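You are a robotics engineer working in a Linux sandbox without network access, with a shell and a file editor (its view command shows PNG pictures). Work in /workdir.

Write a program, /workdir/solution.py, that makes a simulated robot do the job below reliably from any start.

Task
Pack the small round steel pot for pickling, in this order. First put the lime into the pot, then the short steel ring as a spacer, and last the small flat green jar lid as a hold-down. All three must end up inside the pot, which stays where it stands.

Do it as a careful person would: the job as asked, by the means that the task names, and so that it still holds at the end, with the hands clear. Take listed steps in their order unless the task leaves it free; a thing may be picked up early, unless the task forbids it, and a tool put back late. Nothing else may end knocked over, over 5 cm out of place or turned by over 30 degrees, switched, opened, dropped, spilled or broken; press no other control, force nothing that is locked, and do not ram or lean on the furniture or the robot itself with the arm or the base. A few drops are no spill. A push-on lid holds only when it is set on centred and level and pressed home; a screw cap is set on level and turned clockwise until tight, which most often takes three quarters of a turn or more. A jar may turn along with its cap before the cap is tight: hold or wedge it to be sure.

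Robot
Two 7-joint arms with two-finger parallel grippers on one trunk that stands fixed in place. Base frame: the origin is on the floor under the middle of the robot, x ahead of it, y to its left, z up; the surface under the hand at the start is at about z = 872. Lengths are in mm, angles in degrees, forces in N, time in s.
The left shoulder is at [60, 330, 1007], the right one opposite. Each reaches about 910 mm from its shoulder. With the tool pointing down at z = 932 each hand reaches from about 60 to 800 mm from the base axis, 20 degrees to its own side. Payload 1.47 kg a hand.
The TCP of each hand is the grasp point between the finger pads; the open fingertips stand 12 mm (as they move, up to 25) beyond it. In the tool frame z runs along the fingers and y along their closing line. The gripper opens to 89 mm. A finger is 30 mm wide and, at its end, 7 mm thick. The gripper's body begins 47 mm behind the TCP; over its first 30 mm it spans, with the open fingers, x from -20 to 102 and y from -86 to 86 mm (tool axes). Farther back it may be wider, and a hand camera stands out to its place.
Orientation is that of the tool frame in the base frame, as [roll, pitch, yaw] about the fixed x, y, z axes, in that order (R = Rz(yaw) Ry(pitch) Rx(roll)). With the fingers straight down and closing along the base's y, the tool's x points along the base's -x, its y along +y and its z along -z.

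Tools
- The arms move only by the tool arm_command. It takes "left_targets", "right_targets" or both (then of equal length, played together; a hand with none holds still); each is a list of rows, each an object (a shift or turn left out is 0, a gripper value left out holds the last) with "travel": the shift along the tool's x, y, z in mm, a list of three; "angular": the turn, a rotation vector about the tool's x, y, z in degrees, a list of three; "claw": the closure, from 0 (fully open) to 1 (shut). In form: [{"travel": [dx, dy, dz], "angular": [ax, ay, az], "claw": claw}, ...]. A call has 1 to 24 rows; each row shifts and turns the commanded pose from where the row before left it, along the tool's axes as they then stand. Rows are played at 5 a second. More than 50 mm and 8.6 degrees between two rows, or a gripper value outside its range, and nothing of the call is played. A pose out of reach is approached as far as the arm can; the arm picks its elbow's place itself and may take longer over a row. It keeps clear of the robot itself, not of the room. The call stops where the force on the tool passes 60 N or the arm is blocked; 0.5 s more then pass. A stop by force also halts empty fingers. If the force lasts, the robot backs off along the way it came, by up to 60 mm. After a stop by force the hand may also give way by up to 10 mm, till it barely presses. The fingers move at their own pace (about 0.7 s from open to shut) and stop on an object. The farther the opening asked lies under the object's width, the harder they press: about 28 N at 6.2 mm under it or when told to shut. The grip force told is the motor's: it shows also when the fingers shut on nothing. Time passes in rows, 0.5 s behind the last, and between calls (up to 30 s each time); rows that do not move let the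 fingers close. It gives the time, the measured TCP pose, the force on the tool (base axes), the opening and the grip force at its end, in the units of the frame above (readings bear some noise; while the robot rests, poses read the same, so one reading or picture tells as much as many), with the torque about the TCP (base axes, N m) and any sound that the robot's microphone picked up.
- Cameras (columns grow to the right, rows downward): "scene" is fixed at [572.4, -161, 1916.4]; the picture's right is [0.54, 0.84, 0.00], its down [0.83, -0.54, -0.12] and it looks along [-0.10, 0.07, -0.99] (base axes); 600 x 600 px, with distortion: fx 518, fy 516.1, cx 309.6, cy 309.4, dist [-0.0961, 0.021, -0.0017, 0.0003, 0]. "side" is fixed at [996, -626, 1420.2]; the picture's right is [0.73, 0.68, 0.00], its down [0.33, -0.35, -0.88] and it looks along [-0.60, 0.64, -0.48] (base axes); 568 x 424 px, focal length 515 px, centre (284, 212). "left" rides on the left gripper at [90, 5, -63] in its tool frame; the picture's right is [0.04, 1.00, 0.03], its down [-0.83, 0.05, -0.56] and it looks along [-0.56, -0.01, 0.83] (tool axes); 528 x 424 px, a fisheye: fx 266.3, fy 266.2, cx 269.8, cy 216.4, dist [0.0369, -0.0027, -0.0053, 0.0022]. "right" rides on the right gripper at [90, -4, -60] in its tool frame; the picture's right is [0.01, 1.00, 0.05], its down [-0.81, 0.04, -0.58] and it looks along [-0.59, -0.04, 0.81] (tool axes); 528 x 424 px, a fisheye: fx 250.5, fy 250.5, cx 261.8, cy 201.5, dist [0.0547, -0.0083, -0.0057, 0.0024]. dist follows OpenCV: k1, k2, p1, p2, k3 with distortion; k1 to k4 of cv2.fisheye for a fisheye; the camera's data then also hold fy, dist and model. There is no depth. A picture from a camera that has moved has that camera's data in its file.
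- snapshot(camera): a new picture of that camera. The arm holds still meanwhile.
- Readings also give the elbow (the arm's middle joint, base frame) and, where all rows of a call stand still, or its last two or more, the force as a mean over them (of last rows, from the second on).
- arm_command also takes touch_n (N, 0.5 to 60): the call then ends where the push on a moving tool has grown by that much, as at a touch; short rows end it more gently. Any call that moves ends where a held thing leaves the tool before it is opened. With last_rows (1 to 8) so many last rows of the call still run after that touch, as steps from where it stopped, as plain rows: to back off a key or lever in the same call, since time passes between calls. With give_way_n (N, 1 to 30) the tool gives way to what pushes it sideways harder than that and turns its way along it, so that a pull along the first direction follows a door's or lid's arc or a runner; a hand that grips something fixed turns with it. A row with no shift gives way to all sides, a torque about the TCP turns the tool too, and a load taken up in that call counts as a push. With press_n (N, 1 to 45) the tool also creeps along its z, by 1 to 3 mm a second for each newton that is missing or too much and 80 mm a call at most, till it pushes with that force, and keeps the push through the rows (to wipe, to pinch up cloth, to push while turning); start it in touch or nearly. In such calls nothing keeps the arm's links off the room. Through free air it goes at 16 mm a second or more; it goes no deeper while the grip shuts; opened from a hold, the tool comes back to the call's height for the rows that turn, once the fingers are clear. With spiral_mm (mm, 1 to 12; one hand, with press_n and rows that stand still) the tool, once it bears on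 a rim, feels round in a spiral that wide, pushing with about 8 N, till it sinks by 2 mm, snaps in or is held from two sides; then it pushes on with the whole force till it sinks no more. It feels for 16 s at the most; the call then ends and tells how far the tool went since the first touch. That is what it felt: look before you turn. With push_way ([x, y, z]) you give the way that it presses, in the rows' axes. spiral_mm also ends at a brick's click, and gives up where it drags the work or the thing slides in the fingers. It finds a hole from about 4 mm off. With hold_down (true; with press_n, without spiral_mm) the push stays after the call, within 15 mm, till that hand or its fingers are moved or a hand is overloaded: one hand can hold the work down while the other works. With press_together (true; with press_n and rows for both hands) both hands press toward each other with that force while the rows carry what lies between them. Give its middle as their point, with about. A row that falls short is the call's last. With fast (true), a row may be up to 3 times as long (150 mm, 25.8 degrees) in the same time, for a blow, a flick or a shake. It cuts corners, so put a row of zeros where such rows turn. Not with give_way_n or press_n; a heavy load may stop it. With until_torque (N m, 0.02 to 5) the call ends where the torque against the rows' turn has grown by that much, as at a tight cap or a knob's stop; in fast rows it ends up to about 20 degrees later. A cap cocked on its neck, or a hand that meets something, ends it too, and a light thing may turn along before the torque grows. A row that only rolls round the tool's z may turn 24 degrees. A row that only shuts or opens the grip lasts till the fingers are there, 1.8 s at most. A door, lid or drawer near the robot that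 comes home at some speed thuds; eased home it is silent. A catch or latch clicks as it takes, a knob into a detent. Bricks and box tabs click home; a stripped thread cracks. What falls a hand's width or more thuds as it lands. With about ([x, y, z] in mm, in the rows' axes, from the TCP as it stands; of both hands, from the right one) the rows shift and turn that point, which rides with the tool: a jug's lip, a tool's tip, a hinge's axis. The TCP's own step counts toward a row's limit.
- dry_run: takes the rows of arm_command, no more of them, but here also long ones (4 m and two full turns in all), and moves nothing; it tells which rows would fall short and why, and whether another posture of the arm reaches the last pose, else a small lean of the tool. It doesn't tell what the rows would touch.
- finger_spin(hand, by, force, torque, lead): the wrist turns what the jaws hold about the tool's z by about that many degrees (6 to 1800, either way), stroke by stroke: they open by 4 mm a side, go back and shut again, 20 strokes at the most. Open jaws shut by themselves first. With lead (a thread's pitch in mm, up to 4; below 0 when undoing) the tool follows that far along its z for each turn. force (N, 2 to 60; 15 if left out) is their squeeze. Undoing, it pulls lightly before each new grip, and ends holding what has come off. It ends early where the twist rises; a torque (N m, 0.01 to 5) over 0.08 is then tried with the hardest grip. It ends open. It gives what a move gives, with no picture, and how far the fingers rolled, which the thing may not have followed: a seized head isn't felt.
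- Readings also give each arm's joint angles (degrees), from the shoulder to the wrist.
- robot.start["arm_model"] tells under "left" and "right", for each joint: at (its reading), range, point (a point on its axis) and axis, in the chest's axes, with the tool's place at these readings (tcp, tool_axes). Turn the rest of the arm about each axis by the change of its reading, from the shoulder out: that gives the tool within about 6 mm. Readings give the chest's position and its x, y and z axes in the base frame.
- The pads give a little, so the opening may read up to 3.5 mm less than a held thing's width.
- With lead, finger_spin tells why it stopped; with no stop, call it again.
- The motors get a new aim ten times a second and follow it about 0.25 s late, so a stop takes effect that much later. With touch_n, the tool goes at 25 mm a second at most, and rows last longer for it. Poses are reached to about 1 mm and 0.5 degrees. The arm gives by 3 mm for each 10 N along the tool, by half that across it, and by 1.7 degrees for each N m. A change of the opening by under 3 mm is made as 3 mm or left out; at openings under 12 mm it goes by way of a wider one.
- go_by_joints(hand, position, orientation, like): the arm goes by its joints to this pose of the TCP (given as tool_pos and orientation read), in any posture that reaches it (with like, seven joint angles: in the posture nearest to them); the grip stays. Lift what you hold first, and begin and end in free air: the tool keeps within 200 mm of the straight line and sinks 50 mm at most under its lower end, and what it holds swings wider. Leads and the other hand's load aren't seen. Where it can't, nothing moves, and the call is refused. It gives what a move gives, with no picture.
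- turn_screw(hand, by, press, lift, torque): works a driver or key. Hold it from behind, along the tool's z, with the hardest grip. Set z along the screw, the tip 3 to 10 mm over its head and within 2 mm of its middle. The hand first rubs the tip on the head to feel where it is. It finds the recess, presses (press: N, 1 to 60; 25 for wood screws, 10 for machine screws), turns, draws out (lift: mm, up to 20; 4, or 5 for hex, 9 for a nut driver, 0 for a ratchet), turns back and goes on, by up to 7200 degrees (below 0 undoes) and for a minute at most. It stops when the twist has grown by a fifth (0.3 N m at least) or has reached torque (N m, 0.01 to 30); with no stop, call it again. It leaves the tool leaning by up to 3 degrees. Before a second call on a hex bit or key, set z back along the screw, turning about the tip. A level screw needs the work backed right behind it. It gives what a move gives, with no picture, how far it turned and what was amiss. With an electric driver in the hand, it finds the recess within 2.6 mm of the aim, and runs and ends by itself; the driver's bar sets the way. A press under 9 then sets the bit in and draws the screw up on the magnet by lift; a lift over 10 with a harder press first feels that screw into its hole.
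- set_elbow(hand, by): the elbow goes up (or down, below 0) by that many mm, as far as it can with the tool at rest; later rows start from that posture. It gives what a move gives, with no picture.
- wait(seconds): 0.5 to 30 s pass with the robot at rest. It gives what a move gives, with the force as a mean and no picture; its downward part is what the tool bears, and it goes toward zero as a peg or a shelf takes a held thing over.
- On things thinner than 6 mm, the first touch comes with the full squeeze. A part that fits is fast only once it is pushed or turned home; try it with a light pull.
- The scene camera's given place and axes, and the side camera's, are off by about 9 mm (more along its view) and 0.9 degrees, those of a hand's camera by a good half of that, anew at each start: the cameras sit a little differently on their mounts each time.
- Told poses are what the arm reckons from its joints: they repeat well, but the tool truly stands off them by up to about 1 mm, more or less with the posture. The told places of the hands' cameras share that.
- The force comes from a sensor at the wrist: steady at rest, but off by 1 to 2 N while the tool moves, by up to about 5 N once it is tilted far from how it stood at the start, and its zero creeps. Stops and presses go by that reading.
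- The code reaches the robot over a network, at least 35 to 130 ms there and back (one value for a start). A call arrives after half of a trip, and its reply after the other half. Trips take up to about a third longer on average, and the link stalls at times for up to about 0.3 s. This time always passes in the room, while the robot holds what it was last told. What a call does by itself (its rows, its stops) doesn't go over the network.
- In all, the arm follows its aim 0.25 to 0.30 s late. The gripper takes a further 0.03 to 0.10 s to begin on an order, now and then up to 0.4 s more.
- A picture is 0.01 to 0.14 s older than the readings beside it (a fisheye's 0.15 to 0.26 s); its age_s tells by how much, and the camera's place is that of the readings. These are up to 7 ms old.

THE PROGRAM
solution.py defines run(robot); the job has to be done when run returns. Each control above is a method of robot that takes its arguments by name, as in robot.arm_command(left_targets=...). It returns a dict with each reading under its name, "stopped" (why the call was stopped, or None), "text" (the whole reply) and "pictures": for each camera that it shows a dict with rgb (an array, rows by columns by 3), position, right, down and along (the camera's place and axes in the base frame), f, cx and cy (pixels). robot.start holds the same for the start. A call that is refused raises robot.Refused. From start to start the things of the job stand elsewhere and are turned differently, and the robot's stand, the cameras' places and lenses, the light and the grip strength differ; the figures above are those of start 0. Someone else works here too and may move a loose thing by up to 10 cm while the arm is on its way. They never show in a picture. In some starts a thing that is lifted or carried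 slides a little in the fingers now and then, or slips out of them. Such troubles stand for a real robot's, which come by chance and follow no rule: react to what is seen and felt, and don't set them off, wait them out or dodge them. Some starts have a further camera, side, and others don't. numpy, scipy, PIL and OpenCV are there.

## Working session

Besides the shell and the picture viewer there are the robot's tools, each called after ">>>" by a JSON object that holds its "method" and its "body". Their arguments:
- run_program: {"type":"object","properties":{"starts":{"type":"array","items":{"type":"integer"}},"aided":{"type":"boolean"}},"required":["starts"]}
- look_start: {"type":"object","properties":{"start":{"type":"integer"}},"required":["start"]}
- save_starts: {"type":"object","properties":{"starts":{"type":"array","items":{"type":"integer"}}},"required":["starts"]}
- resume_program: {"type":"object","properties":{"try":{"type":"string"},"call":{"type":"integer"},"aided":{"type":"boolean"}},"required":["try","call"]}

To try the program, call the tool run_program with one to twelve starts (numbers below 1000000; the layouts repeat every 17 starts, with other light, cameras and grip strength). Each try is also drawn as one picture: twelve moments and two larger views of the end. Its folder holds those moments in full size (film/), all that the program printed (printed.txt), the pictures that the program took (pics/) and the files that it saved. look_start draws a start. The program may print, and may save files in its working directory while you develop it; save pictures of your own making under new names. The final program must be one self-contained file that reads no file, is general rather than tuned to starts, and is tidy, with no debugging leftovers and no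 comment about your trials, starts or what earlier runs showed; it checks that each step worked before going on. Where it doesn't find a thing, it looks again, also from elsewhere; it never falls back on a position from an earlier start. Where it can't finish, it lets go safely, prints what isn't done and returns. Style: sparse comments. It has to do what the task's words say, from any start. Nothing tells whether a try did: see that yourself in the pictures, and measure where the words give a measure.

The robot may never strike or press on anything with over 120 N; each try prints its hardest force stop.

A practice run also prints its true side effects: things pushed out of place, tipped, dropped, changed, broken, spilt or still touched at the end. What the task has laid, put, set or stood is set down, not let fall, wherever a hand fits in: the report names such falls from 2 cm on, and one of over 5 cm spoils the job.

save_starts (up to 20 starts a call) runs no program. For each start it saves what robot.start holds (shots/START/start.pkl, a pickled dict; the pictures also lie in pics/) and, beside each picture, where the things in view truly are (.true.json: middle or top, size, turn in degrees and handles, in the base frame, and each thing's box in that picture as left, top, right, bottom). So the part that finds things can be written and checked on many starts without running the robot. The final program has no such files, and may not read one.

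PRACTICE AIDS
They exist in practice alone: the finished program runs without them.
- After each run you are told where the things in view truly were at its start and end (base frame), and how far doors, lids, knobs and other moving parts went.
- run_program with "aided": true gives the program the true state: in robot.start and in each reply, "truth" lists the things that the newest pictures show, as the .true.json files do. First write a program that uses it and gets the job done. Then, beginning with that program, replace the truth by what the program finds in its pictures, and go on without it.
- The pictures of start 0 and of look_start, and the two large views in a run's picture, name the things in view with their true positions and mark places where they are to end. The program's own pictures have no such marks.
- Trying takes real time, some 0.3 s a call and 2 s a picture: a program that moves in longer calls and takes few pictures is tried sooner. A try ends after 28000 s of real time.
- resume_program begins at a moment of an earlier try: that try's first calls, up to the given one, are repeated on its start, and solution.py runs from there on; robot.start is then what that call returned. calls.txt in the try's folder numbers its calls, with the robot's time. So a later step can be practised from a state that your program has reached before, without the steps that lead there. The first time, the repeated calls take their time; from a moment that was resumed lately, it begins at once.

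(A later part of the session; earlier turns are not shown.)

```bash
cd /workdir && cat mk.sh && wc -l parts/*.py && cat parts/a_head.py parts/c_arm.py
```

```text
cat parts/a_head.py parts/b_see.py parts/c_arm.py parts/d_plan.py parts/e_job.py > m.py
if [ "$1" = final ]; then grep -v '^ *LOG(' m.py > solution.py; else cat m.py parts/x_log.py > solution.py; fi
python3 -c "import solution"
   54 parts/a_head.py
  302 parts/b_see.py
  177 parts/c_arm.py
  122 parts/d_plan.py
  385 parts/e_job.py
   82 parts/x_aided.py
   22 parts/x_exp.py
   27 parts/x_log.py
   34 parts/x_pre.py
 1205 total
"""Pack the pot: first the lime, then the steel ring, last the jar lid. Units: mm, degrees, N."""
from dataclasses import dataclass, replace
from heapq import nlargest
from itertools import islice, product
from operator import itemgetter

import cv2
import numpy as np
from scipy import ndimage
from scipy.optimize import least_squares
from scipy.spatial.distance import cdist
from scipy.spatial.transform import Rotation

ORDER = ("lime", "ring", "lid")
UP = np.array([0.0, 0.0, 1.0])
FULL_OPENING = 88.9


class Setback(Exception):
    """A step did not work; it may be tried again."""


@dataclass
class Thing:
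    """A round thing: the middle of its top circle (of the lime, its centre) and its radius."""
    name: str
    at: np.ndarray
    radius: float
    outline: np.ndarray = None
    lime_offset: np.ndarray = None
    margin: float = 0.0

    @property
    def top(self):
        return self.at[2] + (self.radius if self.name == "lime" else 0.0)


def unit(heading):
    a = np.radians(heading)
    return np.stack([np.cos(a), np.sin(a), np.zeros_like(a)], -1)


def bearing(v):
    return np.degrees(np.arctan2(v[1], v[0]))


def wrap(angle):
    return (angle + 180.0) % 360.0 - 180.0


def apart(a, b):
    return np.linalg.norm((np.asarray(a) - b)[..., :2], axis=-1)


# ---------------------------------------------------------------- the arms

def axes(angles):
    """Tool axes for (heading, tilt, spin): the fingers lean from straight down toward the heading."""
    heading, tilt, spin = angles
    return Rotation.from_euler("ZYZ", [heading, -tilt, spin], degrees=True).as_matrix() * [1, -1, -1]


def tip_reach(opening):
    """How far the fingertips stand beyond the TCP; they swing on 55 mm links."""
    return np.sqrt(55.0 ** 2 - (opening / 2 - 9.0) ** 2) - 29.9


def box_points(xs, ys, zs, step=12):
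    ticks = [np.linspace(a, b, int(np.ceil(abs(b - a) / step)) + 1) for a, b in (xs, ys, zs)]
    return np.stack(np.meshgrid(*ticks), -1).reshape(-1, 3)


def finger_points(opening, step=12):
    y, z = opening / 2, tip_reach(opening)
    one = np.vstack([box_points((-15, 15), (y, y + 7), (z - 40, z), step),
                     box_points((-8, 8), (y, y + 13), (z - 40, z - 11), step),
                     box_points((-13, 13), (y, y + 20), (z - 56, z - 42)),
                     box_points((-8, 8), (y, y + 33), (z - 70, z - 55)),
                     box_points((-8, 8), (y, 50 + 0.8 * y), (-85, z - 72))])
    return np.vstack([one, one * [1, -1, 1]])


HAND_POINTS = np.vstack([box_points((-24, 30), (-52, 52), (-80, -47)),
                         box_points((-33, 35), (-50, 50), (-150, -80)),
                         box_points((-60, -33), (-20, 20), (-122, -77)),
                         box_points((72, 108), (-20, 20), (-92, -47)),
                         box_points((35, 72), (-8, 8), (-130, -85)),
                         box_points((-39, 39), (-25, 25), (-285, -150)),
                         box_points((-25, 25), (-45, 45), (-285, -150))])


def gap(points, thing):
    """Distance of each point from an upright thing; the pot bulges below its rim."""
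    below = thing.top - points[:, 2]
    radius = thing.radius + 2.0
    if thing.name == "pot":
        radius = radius + 0.3 * thing.radius * (1 - (1 - np.clip(below / thing.radius, 0, 1)) ** 2)
    beside = apart(points, thing.at) - radius
    return np.where(below < 0, np.hypot(np.maximum(beside, 0), below), np.maximum(beside, -below)) - thing.margin


class Arm:
    def __init__(self, robot, side):
        self.robot, self.side = robot, side
        model = robot.start["arm_model"][side]
        shoulder, elbow, wrist = np.array(model["point"])[[1, 3, 5]]
        self.shoulder = shoulder @ np.array(robot.start["chest axes"]) + robot.start["chest position"]
        self.upper, self.fore = np.linalg.norm(elbow - shoulder), np.linalg.norm(wrist - elbow)
        hand = np.array(model["tcp"]) - wrist
        self.hand_along = abs(hand @ model["axis"][6])
        self.hand_across = np.sqrt(hand @ hand - self.hand_along ** 2)
        self.read(robot.start)
        out = self.heading_to(self.pos)
        self.angles = np.array([out + wrap(bearing(self.axes[:, 0]) - out), 0.0, 0.0])
        self.asked = self.opening
        self.camera_shift = None
        self.margin = 0.0  # grows when the arm is blocked, so that the same move isn't planned again

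    def read(self, reply):
        self.pos = np.array(reply[self.side + "_tool_pos"], float)
        self.axes = Rotation.from_euler("xyz", reply[self.side + "_orientation"], degrees=True).as_matrix()
        self.opening = reply[self.side + "_opening"]
        self.squeeze = reply[self.side + "_grasp_force"]
        self.force = reply[self.side + "_wrist_force"]

    def heading_to(self, point):
        return bearing(point - self.shoulder)

    def wrist(self, pos, angles):
        z = axes(angles)[:, 2]
        back = pos - self.hand_along * z
        inward = self.shoulder - back
        inward -= (inward @ z) * z
        return back + self.hand_across * inward / np.linalg.norm(inward)

    def reaches(self, pos, angles, spare=5.0):
        return np.linalg.norm(self.wrist(pos, angles) - self.shoulder) < self.upper + self.fore - spare

    def clearance(self, pos, angles, opening, things, counter):
        """Least distance of the hand and forearm from the things and, fingers apart, from the counter."""
        turn = axes(angles)
        wrist = self.wrist(pos, angles)
        span = np.linalg.norm(wrist - self.shoulder)
        out = (wrist - self.shoulder) / span
        along = min((span ** 2 + self.upper ** 2 - self.fore ** 2) / (2 * span), self.upper)
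        elbow = self.shoulder + along * out + 0.8 * np.sqrt(self.upper ** 2 - along ** 2) * UP
        across = np.cross(out, turn[:, 2])
        across /= np.linalg.norm(across)
        forearm = np.array([wrist + t * (elbow - wrist) + s * across
                            for t, s in product(np.linspace(0, 0.8, 9), (-65, -30, 0, 30, 65))])
        body = pos + HAND_POINTS @ turn.T
        hand = np.vstack([body, pos + finger_points(opening) @ turn.T])
        gaps = [body[:, 2].min() - counter, forearm[:, 2].min() - 45 - counter]
        for thing in things:
            gaps += [gap(hand, thing).min(), gap(forearm, thing).min() - 45]
        return min(gaps) - self.margin

    def leaned(self, pos, angles, spare=3.0):
        """The same angles with as much more tilt as the reach needs."""
        heading, least, spin = angles
        tilts = (tilt for tilt in np.arange(least, 85, 0.5) if self.reaches(pos, (heading, tilt, spin), spare))
        return np.array([heading, next(tilts, least), spin], float)

    def play(self, rows, **options):
        for i in range(0, len(rows), 24):
            reply = self.robot.arm_command(**{self.side + "_targets": rows[i:i + 24]}, **options)
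            self.read(reply)
            if reply["stopped"]:
                if "blocked" in reply["stopped"]:
                    self.margin += 10
                return reply["stopped"]
        return None

    def go(self, pos, angles=None, step=36.0, settle=False, **options):
        """Move along a straight line; returns why the move stopped early, or None."""
        angles = self.angles if angles is None else np.array(angles, float)
        start, first = self.pos, self.angles
        count = int(np.ceil(max(np.linalg.norm(pos - start) / step, np.abs(angles - first).sum() / 7, 1)))
        shares = np.arange(1, count + 1) / count
        if step > 10 and count > 1:
            shares = np.sort(np.append(shares, [0.3 / count, 1 - 0.3 / count]))
        rows, at, turn = [], self.pos, self.axes
        for share in shares:
            to = start + share * (pos - start)
            aim = axes(self.leaned(to, first + share * (angles - first)))
            swing = Rotation.from_matrix(turn.T @ aim).as_rotvec(degrees=True)
            parts = int(np.linalg.norm(swing) // 8.4) + 1
            for _ in range(parts):
                rows.append({"travel": (turn.T @ (to - at) / parts).tolist(), "angular": (swing / parts).tolist()})
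                turn = turn @ Rotation.from_rotvec(swing / parts, degrees=True).as_matrix()
            at = to
        stopped = self.play(rows + [{"travel": [0, 0, 0]}] * (2 if settle else 0), **options)
        way = np.linalg.norm(pos - start)
        done = min(np.linalg.norm(self.pos - start) / way, 1.0) if stopped and way > 1 else 1.0
        self.angles = self.leaned(self.pos, first + done * (angles - first))
        return stopped

    def fold(self, pos, angles):
        """Go by the joints into an untwisted posture; in straight moves the elbow wanders."""
        orientation = Rotation.from_matrix(axes(angles)).as_euler("xyz", degrees=True)
        reply = self.robot.go_by_joints(hand=self.side, position=pos.tolist(), orientation=orientation.tolist(),
                                        like=[-20, -20, 0, 75, 0, 125, 10])
        self.read(reply)
        self.angles = np.array(angles, float)
        return reply["stopped"]

    def set_opening(self, *openings):
        openings = np.clip(openings, 0, FULL_OPENING).tolist()
        self.asked = openings[-1]
        self.play([{"claw": 1 - opening / FULL_OPENING} for opening in openings])

    def pinch(self, least, force=2.5):
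        """Shut in the smallest steps, so as not to crush; False if nothing is met down to `least`."""
        while self.squeeze < force:
            if self.asked < least:
                return False
            if self.squeeze < 2.5:
                self.set_opening(self.asked - 3.05)
            else:  # the jaws make no step under 3 mm, so a finer one goes by way of a step back
                self.set_opening(self.asked + 3.05, self.asked - 1.3)
        return self.opening > 2.5

    def follow(self, places, **options):
        steps = np.diff(np.vstack([self.pos, places]), axis=0) @ self.axes
        return self.play([{"travel": step.tolist()} for step in steps], **options)

    def lowest_point(self):
        points = self.pos + finger_points(self.opening) @ self.axes.T
        return points[points[:, 2].argmin()]
```

```bash
cd /workdir && cat parts/d_plan.py parts/e_job.py
```

```text
# ---------------------------------------------------------------- planning

@dataclass
class Grasp:
    """The lime is taken round its middle, the ring by the wall on one side, the lid by its edge."""
    arm: Arm
    thing: Thing
    angles: tuple
    side: int
    merit: float = 0.0

    @property
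    def opening(self):
        across = 2 * self.thing.radius
        return min({"lime": across + 28, "ring": 26, "lid": across + 17}[self.thing.name], FULL_OPENING)

    def pos(self, counter):
        thing, turn = self.thing, axes(self.angles)
        if thing.name == "lime":
            return thing.at - 0.2 * thing.radius * UP - turn @ [0, 0, tip_reach(1.8 * thing.radius) - 4]
        bite, width, level = (16, 8, thing.top - 16) if thing.name == "ring" else (3, 2 * thing.radius, counter + 1)
        tilt = np.radians(self.angles[1] + 0.01)
        behind = (min(bite / np.tan(tilt), 30 * np.cos(tilt)) - bite * np.tan(tilt)) / 2
        pad_corner = [*thing.at[:2], level] - behind * unit(self.angles[0])
        return pad_corner - turn @ [-15, self.side * (thing.radius - 3), tip_reach(width)]


def spare_width(lime, heading):
    """How much wider the lime is across this heading than where it is narrowest."""
    widths = np.ptp(lime.outline @ unit(heading + 90 + np.arange(0, 180, 5.0)).T, axis=0)
    return widths[0] - widths.min()


def toward_lime(pot, heading, side):
    """The ring goes in off centre, away from the finger outside it: how far the lime lies that way."""
    return 0 if pot.lime_offset is None else -side * (unit(heading + 90) @ pot.lime_offset)


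def best_grasp(arm, thing, pot, others, counter, turns):
    """The clearest, most upright grasp, or None. The load stays level, so the tilt must suit the pot too."""
    out, best = arm.heading_to(thing.at), None
    tilts = [tilt for tilt in range(0, 65, 2) if arm.reaches(pot.at + 40 * UP, (arm.heading_to(pot.at), tilt, 0), 8)]
    for turn, side in product(turns, (1, -1) if thing.name == "ring" else (0,)):
        grasps = (Grasp(arm, thing, (out + turn, tilt, 0), side) for tilt in tilts)
        in_reach = (grasp for grasp in grasps if arm.reaches(grasp.pos(counter), grasp.angles, 7))
        for grasp in islice(in_reach, 0, 9, 4):
            clear = arm.clearance(grasp.pos(counter), grasp.angles, grasp.opening, others, counter)
            grasp.merit = min(clear, 22) - 0.3 * grasp.angles[1] - 0.03 * abs(turn) - apart(thing.at, arm.shoulder) / 200
            grasp.merit += 0.8 * toward_lime(pot, arm.heading_to(pot.at), side)
            if thing.outline is not None:
                grasp.merit -= 2 * spare_width(thing, out + turn)
            if clear > 7 and (best is None or grasp.merit > best.merit):
                best = grasp
    return best


def best_slide(arm, lid, pot, others, counter, bare):
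    """Where shut fingers can press on the lid and draw it to a better place: (pos, angles, shift) or None."""
    out = arm.heading_to(lid.at)
    shifts = []
    for length, heading in product(range(40, 191, 25), range(0, 360, 15)):
        track = np.linspace(lid.at, lid.at + length * unit(heading), 9)[1:]
        if bare.room(track).min() > lid.radius + 10 and all(gap(track, t).min() > lid.radius for t in others):
            grasp = best_grasp(arm, replace(lid, at=track[-1]), pot, others, counter, (-30, 0, 30))
            if grasp:
                shifts.append((grasp.merit - 0.05 * length, track[-1] - lid.at))
    presses = []
    fingers = finger_points(0)
    least = arm.leaned(lid.at - 30 * unit(out), (out, 16, 0))[1]
    for turn, spin, aside in product(range(-60, 61, 5), range(-90, 91, 30), (-0.65, 0, 0.65)):
        for tilt in np.arange(least, 72):
            angles = (out + turn, tilt, spin)
            tips = fingers @ axes(angles).T
            pos = lid.at + aside * lid.radius * unit(out + 90) - tips[tips[:, 2] < tips[:, 2].min() + 0.1].mean(0)
            if arm.reaches(pos, angles, 4):
                cost = 0.1 * tilt + 0.03 * abs(spin) + 4 * abs(aside)
                presses.append((min(arm.clearance(pos, angles, 0, others, counter), 22) - cost, cost, pos, angles))
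                break
    best, most = None, -np.inf
    for (_, cost, pos, angles), (worth, shift) in product(nlargest(8, presses, itemgetter(0)),
                                                          nlargest(25, shifts, itemgetter(0))):
        clear = min(arm.clearance(pos + share * shift, angles, 0, others, counter) for share in np.linspace(0, 1, 7))
        merit = 2 * min(clear, 22) - cost + worth
        if clear > 4 and merit > most and arm.reaches(pos + shift, angles, 4):
            best, most = (pos, angles, shift), merit
    return best


def angles_over(pot, grasp):
    """How the hand stands as it lowers its load into the pot."""
    arm, over = grasp.arm, pot.at + 40 * UP
    out = arm.heading_to(pot.at)
    turns = [turn for turn in range(-80, 81, 10) if turn == 0 or arm.reaches(over, (out + turn, grasp.angles[1], 0), 12)]
    return out + max(turns, key=lambda t: toward_lime(pot, out + t, grasp.side) - 0.02 * abs(t)), grasp.angles[1], 0


def way_into(pot, hand, foot, radius, height, release):
    """TCP places down into the pot and toward the lime, as deep as the fingers can still open by `release`.

    The hand's points and the load's foot count from the TCP. Only the load may go in under the rim,
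    for the fingers have to rise straight out."""
    centred = pot.at - [*foot[:2], min(hand[:, 2].min(), foot[2]) - 12]
    asides = level_grid(np.zeros(3), 18, 1.0).reshape(-1, 3)
    aim = np.zeros(3) if pot.lime_offset is None else pot.lime_offset
    mouth, way, length = 0.93 * pot.radius, [], 0
    for depth in np.arange(0, 1.9 * pot.radius, 1.75):
        pos = centred - depth * UP
        inside = pos + hand[pos[2] + hand[:, 2] < pot.top + 1.5]
        room = hand_room = mouth - cdist(asides[:, :2], (pot.at - inside)[:, :2]).max(1, initial=0)
        sunk = pot.top - pos[2] - foot[2]
        if sunk > -1.5:
            bulge = 0.45 * np.clip(sunk - height, 0, 0.4 * pot.radius)
            room = np.minimum(hand_room, mouth + bulge - radius - apart(asides, 0))
        i = (np.minimum(room, 3) - 0.1 * apart(asides, aim * min(depth / pot.radius, 1) ** 2)).argmax()
        if room[i] < 0:
            break
        way.append(pos + asides[i])
        if 2 * hand_room[i] >= release:
            length = len(way)
    return np.array(way[:length])


# ---------------------------------------------------------------- the job

@dataclass
class Load:
    grasp: Grasp
    taken_at: np.ndarray
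    in_hand: np.ndarray

    @property
    def thing(self):
        return replace(self.grasp.thing, at=self.grasp.arm.pos + self.grasp.arm.axes @ self.in_hand)

    def is_held(self):
        """Feel for the load; a grip that has gone slack is taken up."""
        return self.grasp.arm.pinch(1.4 * self.grasp.thing.radius)


class Packer:
    def __init__(self, robot):
        self.robot = robot
        self.arms = [Arm(robot, side) for side in ("left", "right")]
        self.middle = np.array([600.0, 0.0, 0.0])
        self.counter = min(arm.pos[2] for arm in self.arms) - 320  # a first guess, soon measured
        self.counter_known = False
        self.things = {}
        self.packed = []
        self.tried = []
        self.scene_shift = None
        self.bare = None
        self.pot_seen_by, self.pot_views = None, []
        self.load = None
        self.before = None

    # -------- moving

    def safe_height(self):
        return self.things["pot"].top + 70 if "pot" in self.things else self.counter + 170

    def move(self, arm, pos, angles=None, **options):
        stopped = arm.go(pos, angles, **options)
        if stopped and self.load and "left the tool" in stopped:
            self.check_hold()
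            stopped = arm.go(pos, angles, **options)
        if stopped or np.linalg.norm(arm.pos - pos) > 8:
            raise Setback(stopped or f"the {arm.side} arm fell short")

    def rise(self, arm, step=36.0):
        if arm.pos[2] < self.safe_height() - 8:
            self.move(arm, np.array([*arm.pos[:2], self.safe_height()]), step=step)

    def park(self, arm):
        side = np.sign(arm.shoulder[1])
        pos, angles = np.array([300, 420 * side, self.counter + 380]), (30 * side, 0, 0)
        if apart(arm.pos, pos) > 20:
            self.rise(arm)
            try:
                stopped = arm.fold(pos, angles)
            except self.robot.Refused:
                stopped = arm.go(pos, angles)
            if stopped:
                raise Setback(stopped)

    def travel(self, arm, pos, angles):
        for other in self.arms:
            if other is not arm:
                self.park(other)
        step = 24.0 if self.load else 36.0
        self.rise(arm, step)
        if pos[2] < self.safe_height() - 8:
            self.move(arm, np.array([*pos[:2], self.safe_height()]), angles, step=step)
            self.move(arm, pos, angles, step=5, settle=True, touch_n=5)
        else:
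            self.move(arm, pos, angles, step=step, settle=True)

    def nearest_arm(self, *places):
        return min(self.arms, key=lambda arm: max(apart(place, arm.shoulder) for place in places))

    # -------- finding

    def look(self, camera):
        return View(self.robot.snapshot(camera=camera)["pictures"][camera])

    def look_by_hand(self, arm):
        view = self.look(arm.side)
        if arm.camera_shift is not None:
            view.position += arm.axes @ arm.camera_shift
        return view

    def look_at(self, arm, place, distance, aside):
        for tilt in range(28, 81, 2):
            angles = (arm.heading_to(place), tilt, 0)
            pos = place - axes(angles) @ [90 - 0.57 * distance, aside, 0.82 * distance - 62]
            if arm.reaches(pos, angles, 15):
                break
        self.travel(arm, pos, angles)
        return self.look_by_hand(arm)

    def in_reach(self, view, name):
        return [thing for thing in candidates(view, name, self.middle, 550, self.counter)
                if apart(thing.at, self.nearest_arm(thing.at).shoulder) < 1000
                and (name == "pot" or "pot" not in self.things or apart(thing.at, self.things["pot"].at) > 55)]

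    def survey(self):
        """With the arms out of the way, note roughly where the loose things stand now."""
        for arm in self.arms:
            self.park(arm)
        view = self.look("scene")
        if self.scene_shift is None and self.pot_views:
            pot = self.things["pot"]
            score, seen = known_circle(view, pot, 60)
            self.scene_shift = pot.at - seen.at if score > 0.35 else None
        if self.scene_shift is not None:
            view.position += self.scene_shift
            pot = self.things["pot"]
            if known_circle(view, pot, 8)[0] < 0.5:
                self.things["pot"] = known_circle(view, pot, 130)[1]
                self.pot_seen_by = None
        for name in ("pot", *ORDER):
            if name not in self.packed and not (name == "pot" and self.pot_views):
                last = self.things.get(name)
                seen = [t for t in self.in_reach(view, name) if last is None or apart(t.at, last.at) < 150]
                if seen:
                    self.things[name] = seen[0]
        self.bare = BareCounter(view, self.middle, self.counter, self.things.values())
        return view

    def overviews(self):
        yield self.survey()
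        if "side" in self.robot.start["pictures"]:
            yield self.look("side")
        for offset in ([0, 150, 0], [150, -150, 0], [-100, -150, 0]):
            place = self.middle + offset + self.counter * UP
            yield self.look_at(self.nearest_arm(place), place, 400, 0)

    def leads(self, name):
        """Where a thing may be: where it was last seen, then what one camera after another suggests."""
        if name in self.things:
            yield self.things[name].at
        for view in self.overviews():
            yield from (thing.at for thing in self.in_reach(view, name)[:2])

    def inspect(self, name, near, arm):
        """Measure a thing from two sides with a hand's camera; None if it isn't there."""
        if arm.asked < 88:
            arm.set_opening(FULL_OPENING)
        distance = (180 if name == "pot" else 300) if self.counter_known else 380
        shots = [(self.look_at(arm, near, distance, aside * distance), arm.pos, arm.axes, arm.opening)
                 for aside in (-0.24, 0.24)]
        views, kind = [shot[0] for shot in shots], KINDS[name]
        if name == "lime":
            limes = [t for t in matched_blobs(*views, level_grid(near, 170, 1.0), 8) if t.name == name]
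            return min(limes, key=lambda t: apart(t.at, near), default=None)
        shift = camera_shift(shots) if name == "pot" and arm.camera_shift is None else None
        if shift is not None:
            for view, _, turn, _ in shots:
                view.position += turn @ shift
        heights = self.counter + np.arange(*kind.heights, 3)
        score, thing = best_circle(views, name, near, 60, heights, np.arange(*kind.radii))
        if score < 0.8:
            return None
        if shift is not None:
            arm.camera_shift = shift
        thing = refine_circle(views, thing)
        if name == "pot":
            self.pot_seen_by, self.pot_views = arm, views
            thing.lime_offset = lime_in(views, thing)
        return thing

    def locate(self, name, arm=None):
        tried = []
        for near in self.leads(name):
            if any(apart(near, place) < 30 for place in tried):
                continue
            tried.append(near)
            looker = arm if arm and apart(near, arm.shoulder) < 950 else self.nearest_arm(near)
            thing = self.inspect(name, near, looker)
            if thing:
                self.things[name] = thing
                if name == "lime" and not self.packed:
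                    self.counter, self.counter_known = thing.at[2] - thing.radius, True
                return thing
        raise Setback(f"the {name} was not found")

    def others(self, name):
        return [thing for thing in self.things.values() if thing.name != name]

    # -------- handling

    def hover(self, arm, thing, pos, angles):
        """Go to just above pos, and make sure that the thing is still there."""
        self.travel(arm, pos + 45 * UP, angles)
        view = self.look_by_hand(arm)
        if thing.name == "lime":
            blobs = green_blobs(view, level_grid(thing.at, 60, 1.0))
            there = any(apart(points.mean(0), thing.at) < 8 for _, points in blobs)
        else:
            there = known_circle(view, thing, 5)[0] > 0.5
        if not there:
            raise Setback(f"the {thing.name} is no longer where it was seen")

    def touch_down(self, arm, pos, level):
        """Lower the hand through pos until the fingers touch, as they should near the level."""
        touched = arm.go(pos + 7 * UP, step=5, touch_n=3.5) or arm.go(pos - 12 * UP, step=1.5, touch_n=2.5)
        found = arm.lowest_point()[2]
        LOG(self, f"touch {found - level:.1f}")
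        if not touched or abs(found - level) > 7:
            raise Setback("the fingers did not touch down where expected")
        return found

    def slide(self, arm, lid):
        """Press on the lid and draw it to where it can be gripped; False if it doesn't come along."""
        plan = best_slide(arm, lid, self.things["pot"], self.others("lid"), self.counter, self.bare)
        if plan is None:
            return False
        pos, angles, shift = plan
        LOG(self, f"slide {np.array(angles)} {shift}")
        self.hover(arm, lid, pos, angles)
        arm.set_opening(0)
        press = max(arm.force[2] + 7, 1)  # a tilted hand reads some force even in free air
        self.touch_down(arm, pos, lid.top)
        start, offsets = arm.pos, []
        for share in (0, 7 / np.linalg.norm(shift), 0.3, 0.65, 1):
            places = [arm.pos] * 4 + list(np.linspace(arm.pos, start + share * shift, 12))
            stopped = arm.follow(places, press_n=press, push_way=(arm.axes.T @ -UP).tolist())
            seen = known_circle(self.look_by_hand(arm), replace(lid, at=lid.at + share * shift), 12)[1]
            offsets.append(seen.at - arm.pos)
            LOG(self, f"   share {share:.2f} {offsets[-1]} {arm.force}")
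            if stopped or apart(offsets[-1], offsets[0]) > 4:
                break
        self.move(arm, arm.pos + 30 * UP, step=10)
        self.things["lid"] = seen
        return apart(seen.at, lid.at) > 10

    def find_grasp(self, arm, name):
        """A grasp not yet tried: with room to spare if need be after a slide, at worst brushing by the pot."""
        def plan(margin=0.0):
            others = [replace(other, margin=margin) for other in self.others(name)]
            failed = [old.angles[0] - arm.heading_to(thing.at) for old in self.tried
                      if old.arm is arm and apart(old.thing.at, thing.at) < 5]
            turns = [turn for turn in range(-80, 81, 5) if all(abs(turn - old) > 7 for old in failed)]
            return best_grasp(arm, thing, self.things["pot"], others, self.counter, turns)

        thing = self.locate(name, arm)
        grasp = plan()
        if grasp is None and name == "lid" and self.slide(arm, thing):
            thing = self.locate(name, arm)
            return plan()
        return grasp or plan(margin=-10) or plan(margin=-22)

    def pick(self, grasp):
        arm, thing = grasp.arm, grasp.thing
        pos = grasp.pos(self.counter)
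        arm.set_opening(grasp.opening)
        self.hover(arm, thing, pos, grasp.angles)
        if thing.name == "lid":
            self.counter = self.touch_down(arm, pos, self.counter)
            self.move(arm, grasp.pos(self.counter))
        else:
            self.move(arm, pos, step=5, touch_n=3.5)
        arm.set_opening(0 if thing.name == "ring" else 2 * thing.radius + 5)
        if not arm.pinch(1.4 * thing.radius, force=8):
            arm.set_opening(grasp.opening)
            raise Setback(f"the grip missed the {thing.name}")
        if thing.name == "lid":
            arm.set_opening(arm.asked - 3.05)
        LOG(self, f"grip {arm.opening} {arm.squeeze}", arm)
        self.load = Load(grasp, arm.pos, arm.axes.T @ (thing.at - arm.pos))
        self.move(arm, arm.pos + 40 * UP, step=6)
        self.check_hold()

    def check_hold(self):
        if not self.load.is_held():
            raise Setback(f"the {self.load.thing.name} slipped out")

    def put_in(self, grasp):
        arm, name, pot = grasp.arm, grasp.thing.name, self.things["pot"]
        angles = angles_over(pot, grasp)
        self.travel(arm, pot.at + 70 * UP - (50 + 0.9 * angles[1]) * unit(angles[0]), angles)
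        self.check_hold()
        view = self.look_by_hand(arm)
        if known_circle(view, pot, 5)[0] < 0.5:
            raise Setback("the pot is no longer where it was seen")
        thing = self.load.thing
        if name == "lid":
            score, thing = known_circle(view, thing, 15, np.arange(-12, 6, 1.5))
            LOG(self, f"held lid {score:.2f} {thing.at - self.load.thing.at}")
            if score < 0.6:
                raise Setback("the lid has turned in the fingers")
        height, width = grasp.thing.top - self.counter, arm.opening
        foot = [*thing.at[:2], thing.top - height] - arm.pos
        needed, release = {"lime": (2.2, 3.5), "ring": (5, 7), "lid": (10, 10)}[name]
        hand = np.vstack([finger_points(width, 4), HAND_POINTS]) @ axes(angles).T
        way = way_into(pot, hand, foot, thing.radius, height, needed)
        self.travel(arm, way[0], angles)
        touched = arm.follow(way[1:], touch_n=3)
        LOG(self, f"{name} in: width {width:.1f} squeeze {arm.squeeze} short {arm.pos[2] - way[-1][2]:.1f} aside {(way[-1] - way[0])[:2]} lime {pot.lime_offset} tip {pot.top - arm.lowest_point()[2]:.1f} {touched and 'touch'}", arm)
        self.check_hold()
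        if touched:
            if arm.pos[2] > way[-1][2] + 6 and arm.pos[2] + foot[2] > pot.top - 8:
                raise Setback(f"the {name} caught on the pot's rim")
            arm.go(arm.pos + 2.5 * UP)
        arm.set_opening(width + release)
        if name == "lime":
            arm.pinch(width - 2)  # wider fingers could jam in the mouth and lift the pot
        self.move(arm, np.array([*arm.pos[:2], way[0][2]]), step=7)
        if name == "ring":
            arm.set_opening(0)
        if arm.pinch(arm.asked + 1):
            raise Setback(f"the {name} stayed in the fingers")
        self.load = None

    def attempt(self, name):
        self.survey()
        if not self.counter_known:
            self.locate("lime")
            self.survey()
        if not self.pot_views:
            self.locate("pot")
            self.survey()
        thing, pot = self.things.get(name) or self.locate(name), self.things["pot"]
        grasps = [best_grasp(arm, thing, pot, self.others(name), self.counter, (-60, -30, 0, 30, 60))
                  for arm in self.arms]
        grasp = max(filter(None, grasps), key=lambda g: g.merit, default=None)
        arm = grasp.arm if grasp else self.nearest_arm(thing.at, pot.at)
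        if self.pot_seen_by is not arm:
            pot = self.locate("pot", arm)
        grasp = self.find_grasp(arm, name)
        if grasp is None:
            raise Setback(f"there is no room to grip the {name}")
        LOG(self, f"{name} {arm.side} turn {grasp.angles[0] - arm.heading_to(grasp.thing.at):.0f} tilt {grasp.angles[1]} merit {grasp.merit:.0f}")
        self.tried.append(grasp)
        self.pick(grasp)
        self.before = arm, mouth_pattern(self.pot_views, pot)
        self.put_in(grasp)

    def went_in(self, name):
        """Whether the pot now shows the lime or, for the other things, something new."""
        if self.before is None:
            return False
        arm, pattern = self.before
        pot = self.locate("pot", arm)
        self.before = None
        if name == "lime":
            return pot.lime_offset is not None
        changed = np.mean(abs(mouth_pattern(self.pot_views, pot) - pattern) > 0.25)
        LOG(self, f"changed {changed:.2f}")
        return changed > 0.1

    def recover(self):
        """Set down what is still held, and free the hands."""
        if self.load and self.load.is_held():
            grasp, pos = self.load.grasp, self.load.taken_at
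            self.travel(grasp.arm, pos + 30 * UP, grasp.angles)
            grasp.arm.go(pos, step=2, touch_n=3)
            grasp.arm.set_opening(grasp.opening)
            self.before = None
        self.load = None
        for arm in self.arms:
            self.rise(arm, 12)

    def pack(self, name):
        for _ in range(6):
            self.try_to(self.attempt, name)
            self.try_to(self.recover)
            if self.try_to(self.went_in, name):
                self.packed.append(name)
                del self.things[name]
                return True
        return False

    def try_to(self, step, *arguments):
        try:
            return step(*arguments)
        except (Setback, self.robot.Refused) as setback:
            print("Setback:", setback)
            self.pot_seen_by = None


def run(robot):
    packer = Packer(robot)
    done = all(packer.pack(name) for name in ORDER)
    for arm in packer.arms:
        packer.try_to(packer.park, arm)
    if not done:
        print("Not in the pot:", ", ".join(name for name in ORDER if name not in packer.packed))
```

```bash
cd /workdir && cat parts/b_see.py; cat t5.py; cat rep.py; cat parts/x_log.py
```

```text
# ---------------------------------------------------------------- seeing

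@dataclass
class Kind:
    """How a thing shows: across its top circle `layer` rises outward, by about `rise` a mm or more."""
    layer: str
    rise: float
    radii: tuple
    heights: tuple
    outer: float = 1.0  # the thing's radius over that of the circle that is seen
    faintest: float = 0.4  # the least circle score from afar


KINDS = {"lime": Kind("plain", 0.03, (17, 32), (15, 30)),
         "pot": Kind("light", 0.08, (33, 52), (62, 120)),
         "ring": Kind("light", 0.012, (21, 35), (24, 40), outer=1.045, faintest=0.85),
         "lid": Kind("plain", 0.03, (21, 35), (3, 21), outer=1.18)}

# Straight stretches of a finger's outline as its hand's camera sees it: from, to, outward.
# x is the tool's, y counts outward from the pad and z from the fingertip.
FINGER_EDGES = [((-15, 0, -34), (-15, 0, -7), (-1, -1, 0)),
                ((-11, 0, -2.8), (11, 0, -2.8), (0, -1, 1)),
                ((15, 2.7, -1.9), (15, 5.3, -1.9), (1, 0, 1)),
                ((16, 6, -13), (16, 6, -5), (1, 1, 0))]


class View:
    """A picture with its camera, and layers that don't depend on its brightness and colour cast."""

    def __init__(self, picture):
        self.position = np.array(picture["position"], float)
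        self.axes = np.array([picture["right"], picture["down"], picture["along"]], float)
        self.focal = np.array([picture["f"], picture.get("fy", picture["f"])])
        self.centre = np.array([picture["cx"], picture["cy"]])
        self.fisheye = picture.get("model") == "fisheye"
        self.dist = picture.get("dist", np.zeros(5))
        rgb = np.asarray(picture["rgb"], np.float32)
        self.grey = rgb.mean(2)
        self.light = np.log(self.grey + 8)
        red, green, blue = np.moveaxis(np.log(cv2.GaussianBlur(rgb, (0, 0), 0.7) + 8), 2, 0)
        bright = self.grey >= np.median(self.grey)
        self.green = green - red - np.median((green - red)[bright])
        self.yellow = red - blue - np.median((red - blue)[bright])
        self.plain = -self.green

    def project(self, points):
        x, y, z = np.moveaxis((points - self.position) @ self.axes.T, -1, 0)
        k = self.dist
        if self.fisheye:
            off = np.hypot(x, y) + 1e-9
            t = np.arctan2(off, z)
            scale = t * (1 + k[0] * t ** 2 + k[1] * t ** 4 + k[2] * t ** 6 + k[3] * t ** 8) / off
            x, y, ahead = x * scale, y * scale, t < 1.05
        else:
            x, y = x / np.maximum(z, 1), y / np.maximum(z, 1)
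            rr = x * x + y * y
            scale = 1 + k[0] * rr + k[1] * rr ** 2 + k[4] * rr ** 3
            x, y, ahead = (x * scale + 2 * k[2] * x * y + k[3] * (rr + 2 * x * x),
                           y * scale + 2 * k[3] * x * y + k[2] * (rr + 2 * y * y), rr < 1.2)
        return np.where(ahead[..., None], np.stack([x, y], -1) * self.focal + self.centre, -9.0)

    def sees(self, points):
        pixels = self.project(points)
        return ((pixels > 1) & (pixels < np.array(self.grey.shape[::-1]) - 2)).all(-1)

    def sample(self, layer, points):
        columns, rows = np.moveaxis(self.project(points), -1, 0)
        return ndimage.map_coordinates(getattr(self, layer), [rows, columns], order=1, mode="nearest")

    def edges(self, layer, points, normals, span):
        """Where the layer rises most steeply along each normal, and how steeply."""
        steps = np.arange(-span, span + 0.01, 0.1)
        profiles = self.sample(layer, points[:, None] + steps[:, None] * normals[:, None])
        rise = ndimage.gaussian_filter1d(profiles, 3.5, order=1, mode="nearest") * 10
        return points + steps[rise.argmax(1), None] * normals, rise.max(1) * self.sees(points)

    def onto(self, points, height):
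        """Follow the sight lines through the points to another height."""
        sight = points - self.position
        return self.position + sight * (height - self.position[2]) / sight[..., 2:]


def level_grid(middle, half, step):
    ticks = np.arange(-(half // step), half // step + 1) * step
    return middle + np.stack(np.meshgrid(ticks, ticks, [0.0], indexing="ij"), -1)[:, :, 0]


def camera_shift(shots):
    """How far a hand's camera is off its told place (tool axes), from the outline of the fingers."""
    samples = []
    for view, pos, turn, opening in shots:
        points, normals, ways = [], [], []
        for (a, b, outward), side in product(FINGER_EDGES, ([1, 1, 1], [1, -1, 1])):
            points += list((np.linspace(a, b, 10) + [0, opening / 2, tip_reach(opening)]) * side)
            normals += [np.multiply(outward, side) / np.sqrt(2)] * 10
            ways += [np.subtract(b, a) * side] * 10
        samples.append((view, turn, pos + points @ turn.T, normals @ turn.T, ways @ turn.T))

    shifts = np.array(list(product(np.arange(-13.0, 13.1), repeat=3)))
    score = 0.0
    for view, turn, points, normals, _ in samples:
        at = points - (shifts @ turn.T)[:, None]
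        rise = view.sample("light", at + 0.8 * normals) - view.sample("light", at - 0.8 * normals)
        score = score + np.tanh(3 * rise).mean(1) / len(samples)
    if score.max() < 0.35:
        return None
    shift = shifts[score.argmax()]

    rows, wanted = [], []
    for view, turn, points, normals, ways in samples:
        seen, rise = view.edges("grey", points - turn @ shift, normals, 1.8)
        across = np.cross(seen - view.position, ways)
        across /= np.linalg.norm(across, axis=1, keepdims=True)
        clear = rise > 0.4 * np.median(rise)
        rows += list((across @ turn)[clear])
        wanted += list(((points - seen) * across).sum(1)[clear])
    return least_squares(lambda s: np.array(rows) @ s - wanted, shift, loss="cauchy", f_scale=0.25).x


def circle_scores(views, kind, grid, radii):
    """For each grid point, how well the views agree on a circle round it (up to 1), and its radius."""
    step = grid[1, 0, 0] - grid[0, 0, 0]
    slopes = np.zeros((2, *grid.shape[:2]), np.float32)
    for view in views:
        slope = np.array(np.gradient(ndimage.gaussian_filter(view.sample(kind.layer, grid), 0.8), step))
        slope *= ndimage.binary_erosion(view.sees(grid), iterations=3)
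        slopes += slope / np.sqrt((slope ** 2).sum(0) + kind.rise ** 2) / len(views)
    scores = []
    for radius in radii:
        offsets = level_grid(np.zeros(3), radius + 2 * step, step)
        length = np.linalg.norm(offsets, axis=2) + 1e-9
        weight = np.clip(1 - abs(length - radius) / step, 0, None)
        kernel = offsets * (weight / weight.sum() / length)[..., None]
        scores.append(sum(cv2.filter2D(slopes[i], -1, kernel[..., i].astype(np.float32),
                                       borderType=cv2.BORDER_CONSTANT) for i in (0, 1)))
    return np.max(scores, 0), np.asarray(radii)[np.argmax(scores, 0)]


def best_circle(views, name, near, within, heights, radii):
    """The best level circle near a place, as (score, thing)."""
    kind, best = KINDS[name], (-1.0, None)
    for height in heights:
        grid = level_grid(np.array([*near[:2], height]), within + max(radii) + 6, 1.0)
        score, radius = circle_scores(views, kind, grid, radii)
        score[apart(grid, near) > within] = -1
        i = np.unravel_index(score.argmax(), score.shape)
        if score[i] > best[0]:
            best = score[i], Thing(name, grid[i], radius[i] * kind.outer)
    return best


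def known_circle(view, thing, within, lifts=(0.0,)):
    """Find a measured thing again in one view, as (score, thing)."""
    radius = thing.radius / KINDS[thing.name].outer
    return best_circle([view], thing.name, thing.at, within, thing.top + np.array(lifts), [radius])


def refine_circle(views, thing):
    """Fit the top circle to its edges in all the views."""
    kind = KINDS[thing.name]
    normals = unit(np.arange(0, 360, 4.0))
    circle = np.array([*thing.at, thing.radius / kind.outer])

    def misses(values):
        x, y, z, radius = values
        return np.concatenate([apart(view.onto(points, z), [x, y, z]) - radius for view, points in seen])

    for span in (3.0, 1.6):
        seen = []
        for view in views:
            points, rise = view.edges(kind.layer, circle[:3] + circle[3] * normals, normals, span)
            seen.append((view, points[rise >= 0.3 * np.percentile(rise, 75)]))
        circle = least_squares(misses, circle, loss="cauchy", f_scale=0.3).x
    return Thing(thing.name, circle[:3], circle[3] * kind.outer)


def green_blobs(view, grid):
    """Whole, compact green patches on the grid, as (name, points); the lid's has a pale middle."""
    step = grid[1, 0, 0] - grid[0, 0, 0]
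    seen = view.sees(grid)
    green = ndimage.binary_opening((view.sample("green", grid) > 0.14) & seen)
    filled = ndimage.binary_fill_holes(green)
    border = ~ndimage.binary_erosion(seen, iterations=2)
    labels, _ = ndimage.label(filled)
    blobs = []
    for label, box in enumerate(ndimage.find_objects(labels), 1):
        patch = labels[box] == label
        points = grid[box][patch]
        if len(points) * step ** 2 < 300 or border[box][patch].any():
            continue
        narrow, wide = 2 * np.sqrt(np.linalg.eigvalsh(np.cov(points[:, :2].T)))
        if len(points) * step ** 2 < 0.9 * np.pi * narrow * wide or wide > 1.9 * narrow:
            continue
        if green[box][patch].mean() < 0.87:
            blobs.append(("lid", points))
        elif np.median(view.sample("green", points) + view.sample("yellow", points)) > 0.5:
            blobs.append(("lime", points))
    return blobs


def blob_radius(points):
    """The radius of a ball whose shadow on a level plane these points are."""
    return 2 * np.sqrt(np.linalg.eigvalsh(np.cov(points[:, :2].T)).prod() ** 0.5)


def matched_blobs(first, second, grid, tolerance):
    """Green things that two views agree on, placed where their sight lines cross."""
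    things = []
    for (name, a), (other, b) in product(green_blobs(first, grid), green_blobs(second, grid)):
        sights = np.array([a.mean(0) - first.position, b.mean(0) - second.position])
        shares = np.linalg.lstsq(sights.T * [1, -1], second.position - first.position, rcond=None)[0]
        ends = [first.position, second.position] + shares[:, None] * sights
        radii = shares * [blob_radius(a), blob_radius(b)]
        if name == "lime":
            radii *= np.sqrt(abs(sights[:, 2]) / np.linalg.norm(sights, axis=1))
        low, high = KINDS[name].radii
        if name == other and np.linalg.norm(ends[0] - ends[1]) < tolerance and low < radii.min() \
                and radii.max() < min(high, 1.3 * radii.min()):
            outline = np.vstack([(a - a.mean(0)) * shares[0], (b - b.mean(0)) * shares[1]])
            things.append(Thing(name, ends.mean(0), radii.mean(), outline))
    return things


def disc(thing, inner, outer):
    """Points on the thing's level between two multiples of its radius."""
    radii = np.sqrt(np.linspace(inner ** 2, outer ** 2, 8)) * thing.radius
    return (thing.at + radii[:, None, None] * unit(np.arange(0, 360, 8.0))).reshape(-1, 3)


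def looks_right(view, thing):
    """Whether the colours within a circle suit the thing that it is taken for."""
    inside = view.sample("light", disc(thing, 0.1, 0.9)) - np.median(view.sample("light", disc(thing, 1.7, 2.2)))
    dark, middling, bright = np.percentile(inside, [10, 50, 90])
    band = np.median(view.sample("green", disc(thing, 0.55, 0.75)))
    if thing.name == "pot":
        return dark < -0.8 and bright - dark > 0.7
    if thing.name == "ring":
        return -1.2 < middling < -0.12 and bright - dark < 0.9 and abs(band) < 0.1
    return band > 0.1 and np.median(view.sample("green", disc(thing, 0.1, 0.35))) < 0.6 * band


def candidates(view, name, middle, half, counter):
    """Places on the counter where one view may show the thing, the likeliest first."""
    kind = KINDS[name]
    grid = level_grid(np.array([*middle[:2], counter + np.mean(kind.heights)]), half, 2.0)
    if name == "lime":
        limes = [Thing(name, points.mean(0), blob_radius(points))
                 for found, points in green_blobs(view, grid) if found == name]
        return sorted((t for t in limes if 14 < t.radius < 42), key=lambda t: apart(t.at, middle))
    score, radius = circle_scores([view], kind, grid, np.arange(*kind.radii, 2.0))
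    ranked = []
    for i in zip(*np.nonzero((score == ndimage.maximum_filter(score, 21)) & (score > kind.faintest))):
        thing = Thing(name, grid[i], radius[i] * kind.outer)
        around = view.sample("light", disc(thing, 1.7, 2.2))
        unlike_counter = abs(np.median(around) - np.percentile(view.light, 65))
        uneven = np.subtract(*np.percentile(around, [80, 35]))
        rank = score[i] - 0.3 * unlike_counter - 0.5 * uneven - (apart(thing.at, middle) / 900) ** 2
        if rank > 0.1 and looks_right(view, thing):
            ranked.append((rank, thing))
    return [thing for _, thing in sorted(ranked, key=lambda entry: -entry[0])]


def lime_in(views, pot):
    """Where a lime lies, from the pot's middle, or None. It is brighter than its mirror images."""
    grid = level_grid(pot.at - 1.2 * pot.radius * UP, 1.3 * pot.radius, 1.0)
    green = 0.0
    for view in views:
        through_mouth = apart(view.onto(grid, pot.top), pot.at) < 0.95 * pot.radius
        shine = view.sample("grey", grid) / np.percentile(view.grey, 65)
        green = green + through_mouth * shine * np.clip(view.sample("green", grid) - 0.1, 0, 0.15) / len(views)
    green = ndimage.gaussian_filter(green, 12, mode="constant")
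    return (grid.reshape(-1, 3)[green.argmax()] - pot.at) * [1.2, 1.2, 0] if green.max() > 0.008 else None


def mouth_pattern(views, pot):
    """What shows in the pot's mouth, for comparing one look with the next."""
    cells = level_grid(np.zeros(3), 40, 1.0)
    grid, mouth = pot.at + cells * pot.radius / 40, apart(cells, 0) < 34
    return np.concatenate([ndimage.gaussian_filter(view.sample("light", grid), 1.2)[mouth]
                           - np.median(view.sample("light", disc(pot, 1.7, 2.2))) for view in views])


class BareCounter:
    """How far each place is from the counter's edges, the sink and things that are not part of the job."""

    def __init__(self, view, middle, counter, things):
        self.grid = level_grid(np.array([*middle[:2], counter]), 600, 2.0)
        slope = sum(ndimage.gaussian_gradient_magnitude(view.sample(layer, self.grid), 1.2) / 2
                    for layer in ("light", "green"))
        busy = (slope > 0.032) | ~view.sees(self.grid)
        for thing in things:
            for place in (thing.at, view.onto(thing.at, counter)):
                busy &= apart(self.grid, place) > 1.4 * thing.radius + 14
        labels, _ = ndimage.label(busy, np.ones((3, 3)))
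        busy &= np.bincount(labels.ravel())[labels] > 20
        self.distance = 2 * ndimage.distance_transform_edt(~busy)

    def room(self, points):
        cells = (np.atleast_2d(points) - self.grid[0, 0])[:, :2] / 2
        return ndimage.map_coordinates(self.distance, cells.T, order=1)


from tools import load,truth
from m import *
import time,sys
np.set_printoptions(precision=0,suppress=True)
N={'lime':'lime','pot':'steel grease pot','ring':'biscuit ring','lid':'jar lid'}
for s in eval(sys.argv[1]):
    class R: start=load(s)
    T=truth(s);z0=T[N['pot']]['foot_top_z'][0]
    def thing(n):
        t=T[N[n]];c=np.array(t['centre'])
        if n=='lime': return Thing(n,c+5*UP,t['size'][0]*.49)
        c[2]=t['foot_top_z'][1]
        return Thing(n,c,t['size'][1]*(.391 if n=='pot' else .5))
    th={n:thing(n) for n in N};arms=[Arm(R,x) for x in ('left','right')];o=f'{s} '
    bare=BareCounter(View(R.start['pictures']['scene']),np.array([600,0,0.]),z0,[replace(t,radius=t.radius+15) for t in th.values()])
    for n in ORDER:
        t=th.pop(n);t0=time.time()
        g=max(filter(None,[best_grasp(a,t,th['pot'],list(th.values()),z0,range(-80,81,5)) for a in arms]),key=lambda g:g.merit,default=None)
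        if g: o+=f'| {n} {g.arm.side} {g.angles[0]-g.arm.heading_to(t.at):.0f} {g.angles[1]:.0f} c{g.arm.clearance(g.pos(z0),g.angles,g.opening,list(th.values()),z0):.0f} '
        else:
            for a in arms:
                p=best_slide(a,t,th['pot'],list(th.values()),z0,bare)
                o+=f'| {n} slide {a.side} {p and (np.array(p[1]),p[2],round(a.clearance(p[0],p[1],0,list(th.values()),z0)))} '
        o+=f'{time.time()-t0:.1f}s '
    print(o)
from dev import *
import sys,glob
ims=[]
for r in sorted(glob.glob(f'runs/{sys.argv[1]}_start*'),key=lambda r:int(r.split('start')[1])):
    S=shots(r[5:]);print(r[5:],len(S),rel(S[-1]) if S[-1]['truth']['pot'] else '');ref=None
    for i,s in enumerate(S):
        n=ORDER[min(int(s['tag'][0]),2)];t=s['truth'][n]
        if t and s['arm'] and ('grip' in s['tag'] or 'confirm' in s['tag'] or ' in:' in s['tag']):
            h=s['arm'][1].T@(np.array(t['centre'])-s['arm'][0])
            if 'grip' in s['tag']: ref=h
            elif np.linalg.norm(h-ref)>2.5 or (n!='lime' and t['tilt']>6): print('   ',i,s['tag'],n,'slid',h-ref,t['tilt'])
    for k in '012':
        P=[s for s in S if s['tag']==k+' inspect pot']
        if P: ims.append(tile(P[-1],r.split('start')[1]+' '+k,176,(100,300,225,425)))
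        else: ims.append(np.zeros((176,176,3),np.uint8))
sheet('v/a.png',ims,9)


import pickle, sys
np.set_printoptions(precision=1, suppress=True)
SHOTS=[];TRUE={}
N={'lime':'lime','pot':'steel grease pot','ring':'biscuit ring','lid':'jar lid'}
def _look(self,camera,tag=None):
    r=self.robot.snapshot(camera=camera);TRUE.update({t['name']:t for t in r.get('truth') or []})
    f=sys._getframe(1);names=[]
    while f: names.append(f.f_code.co_name+(' '+f.f_locals['name'] if f.f_code.co_name=='inspect' else ''));f=f.f_back
    tag=tag or next(n for n in names if not n.startswith(('look','<')))
    a={a.side:a for a in self.arms}.get(camera)
    SHOTS.append(dict(tag=f'{len(self.packed)} {tag}',cam=camera,pic=r['pictures'][camera],truth={k:TRUE.get(v) for k,v in N.items()},arm=a and (a.pos,a.axes,a.opening),shift=a and a.camera_shift,counter=self.counter,things={k:(t.at,t.radius) for k,t in self.things.items()}))
    return View(r['pictures'][camera])
Packer.look=_look
def LOG(self,text,arm=None):
    print(len(SHOTS),text,file=open('log.txt','a'))
    if arm: _look(self,arm.side,text[:8])
_run=run
def run(robot):
    try: _run(robot)
    finally: pickle.dump(SHOTS,open('shots.pkl','wb'))
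_read=Arm.read
def read(self,r):
    _read(self,r)
    print(round(r['t']),self.side[0],self.pos.astype(int),'e',np.array(r[self.side+'_elbow']).astype(int),np.array(r[self.side+'_joint angles']).astype(int),self.opening,self.squeeze,(r.get('stopped') or '')[11:80],file=open('arm.txt','a'))
Arm.read=read
```

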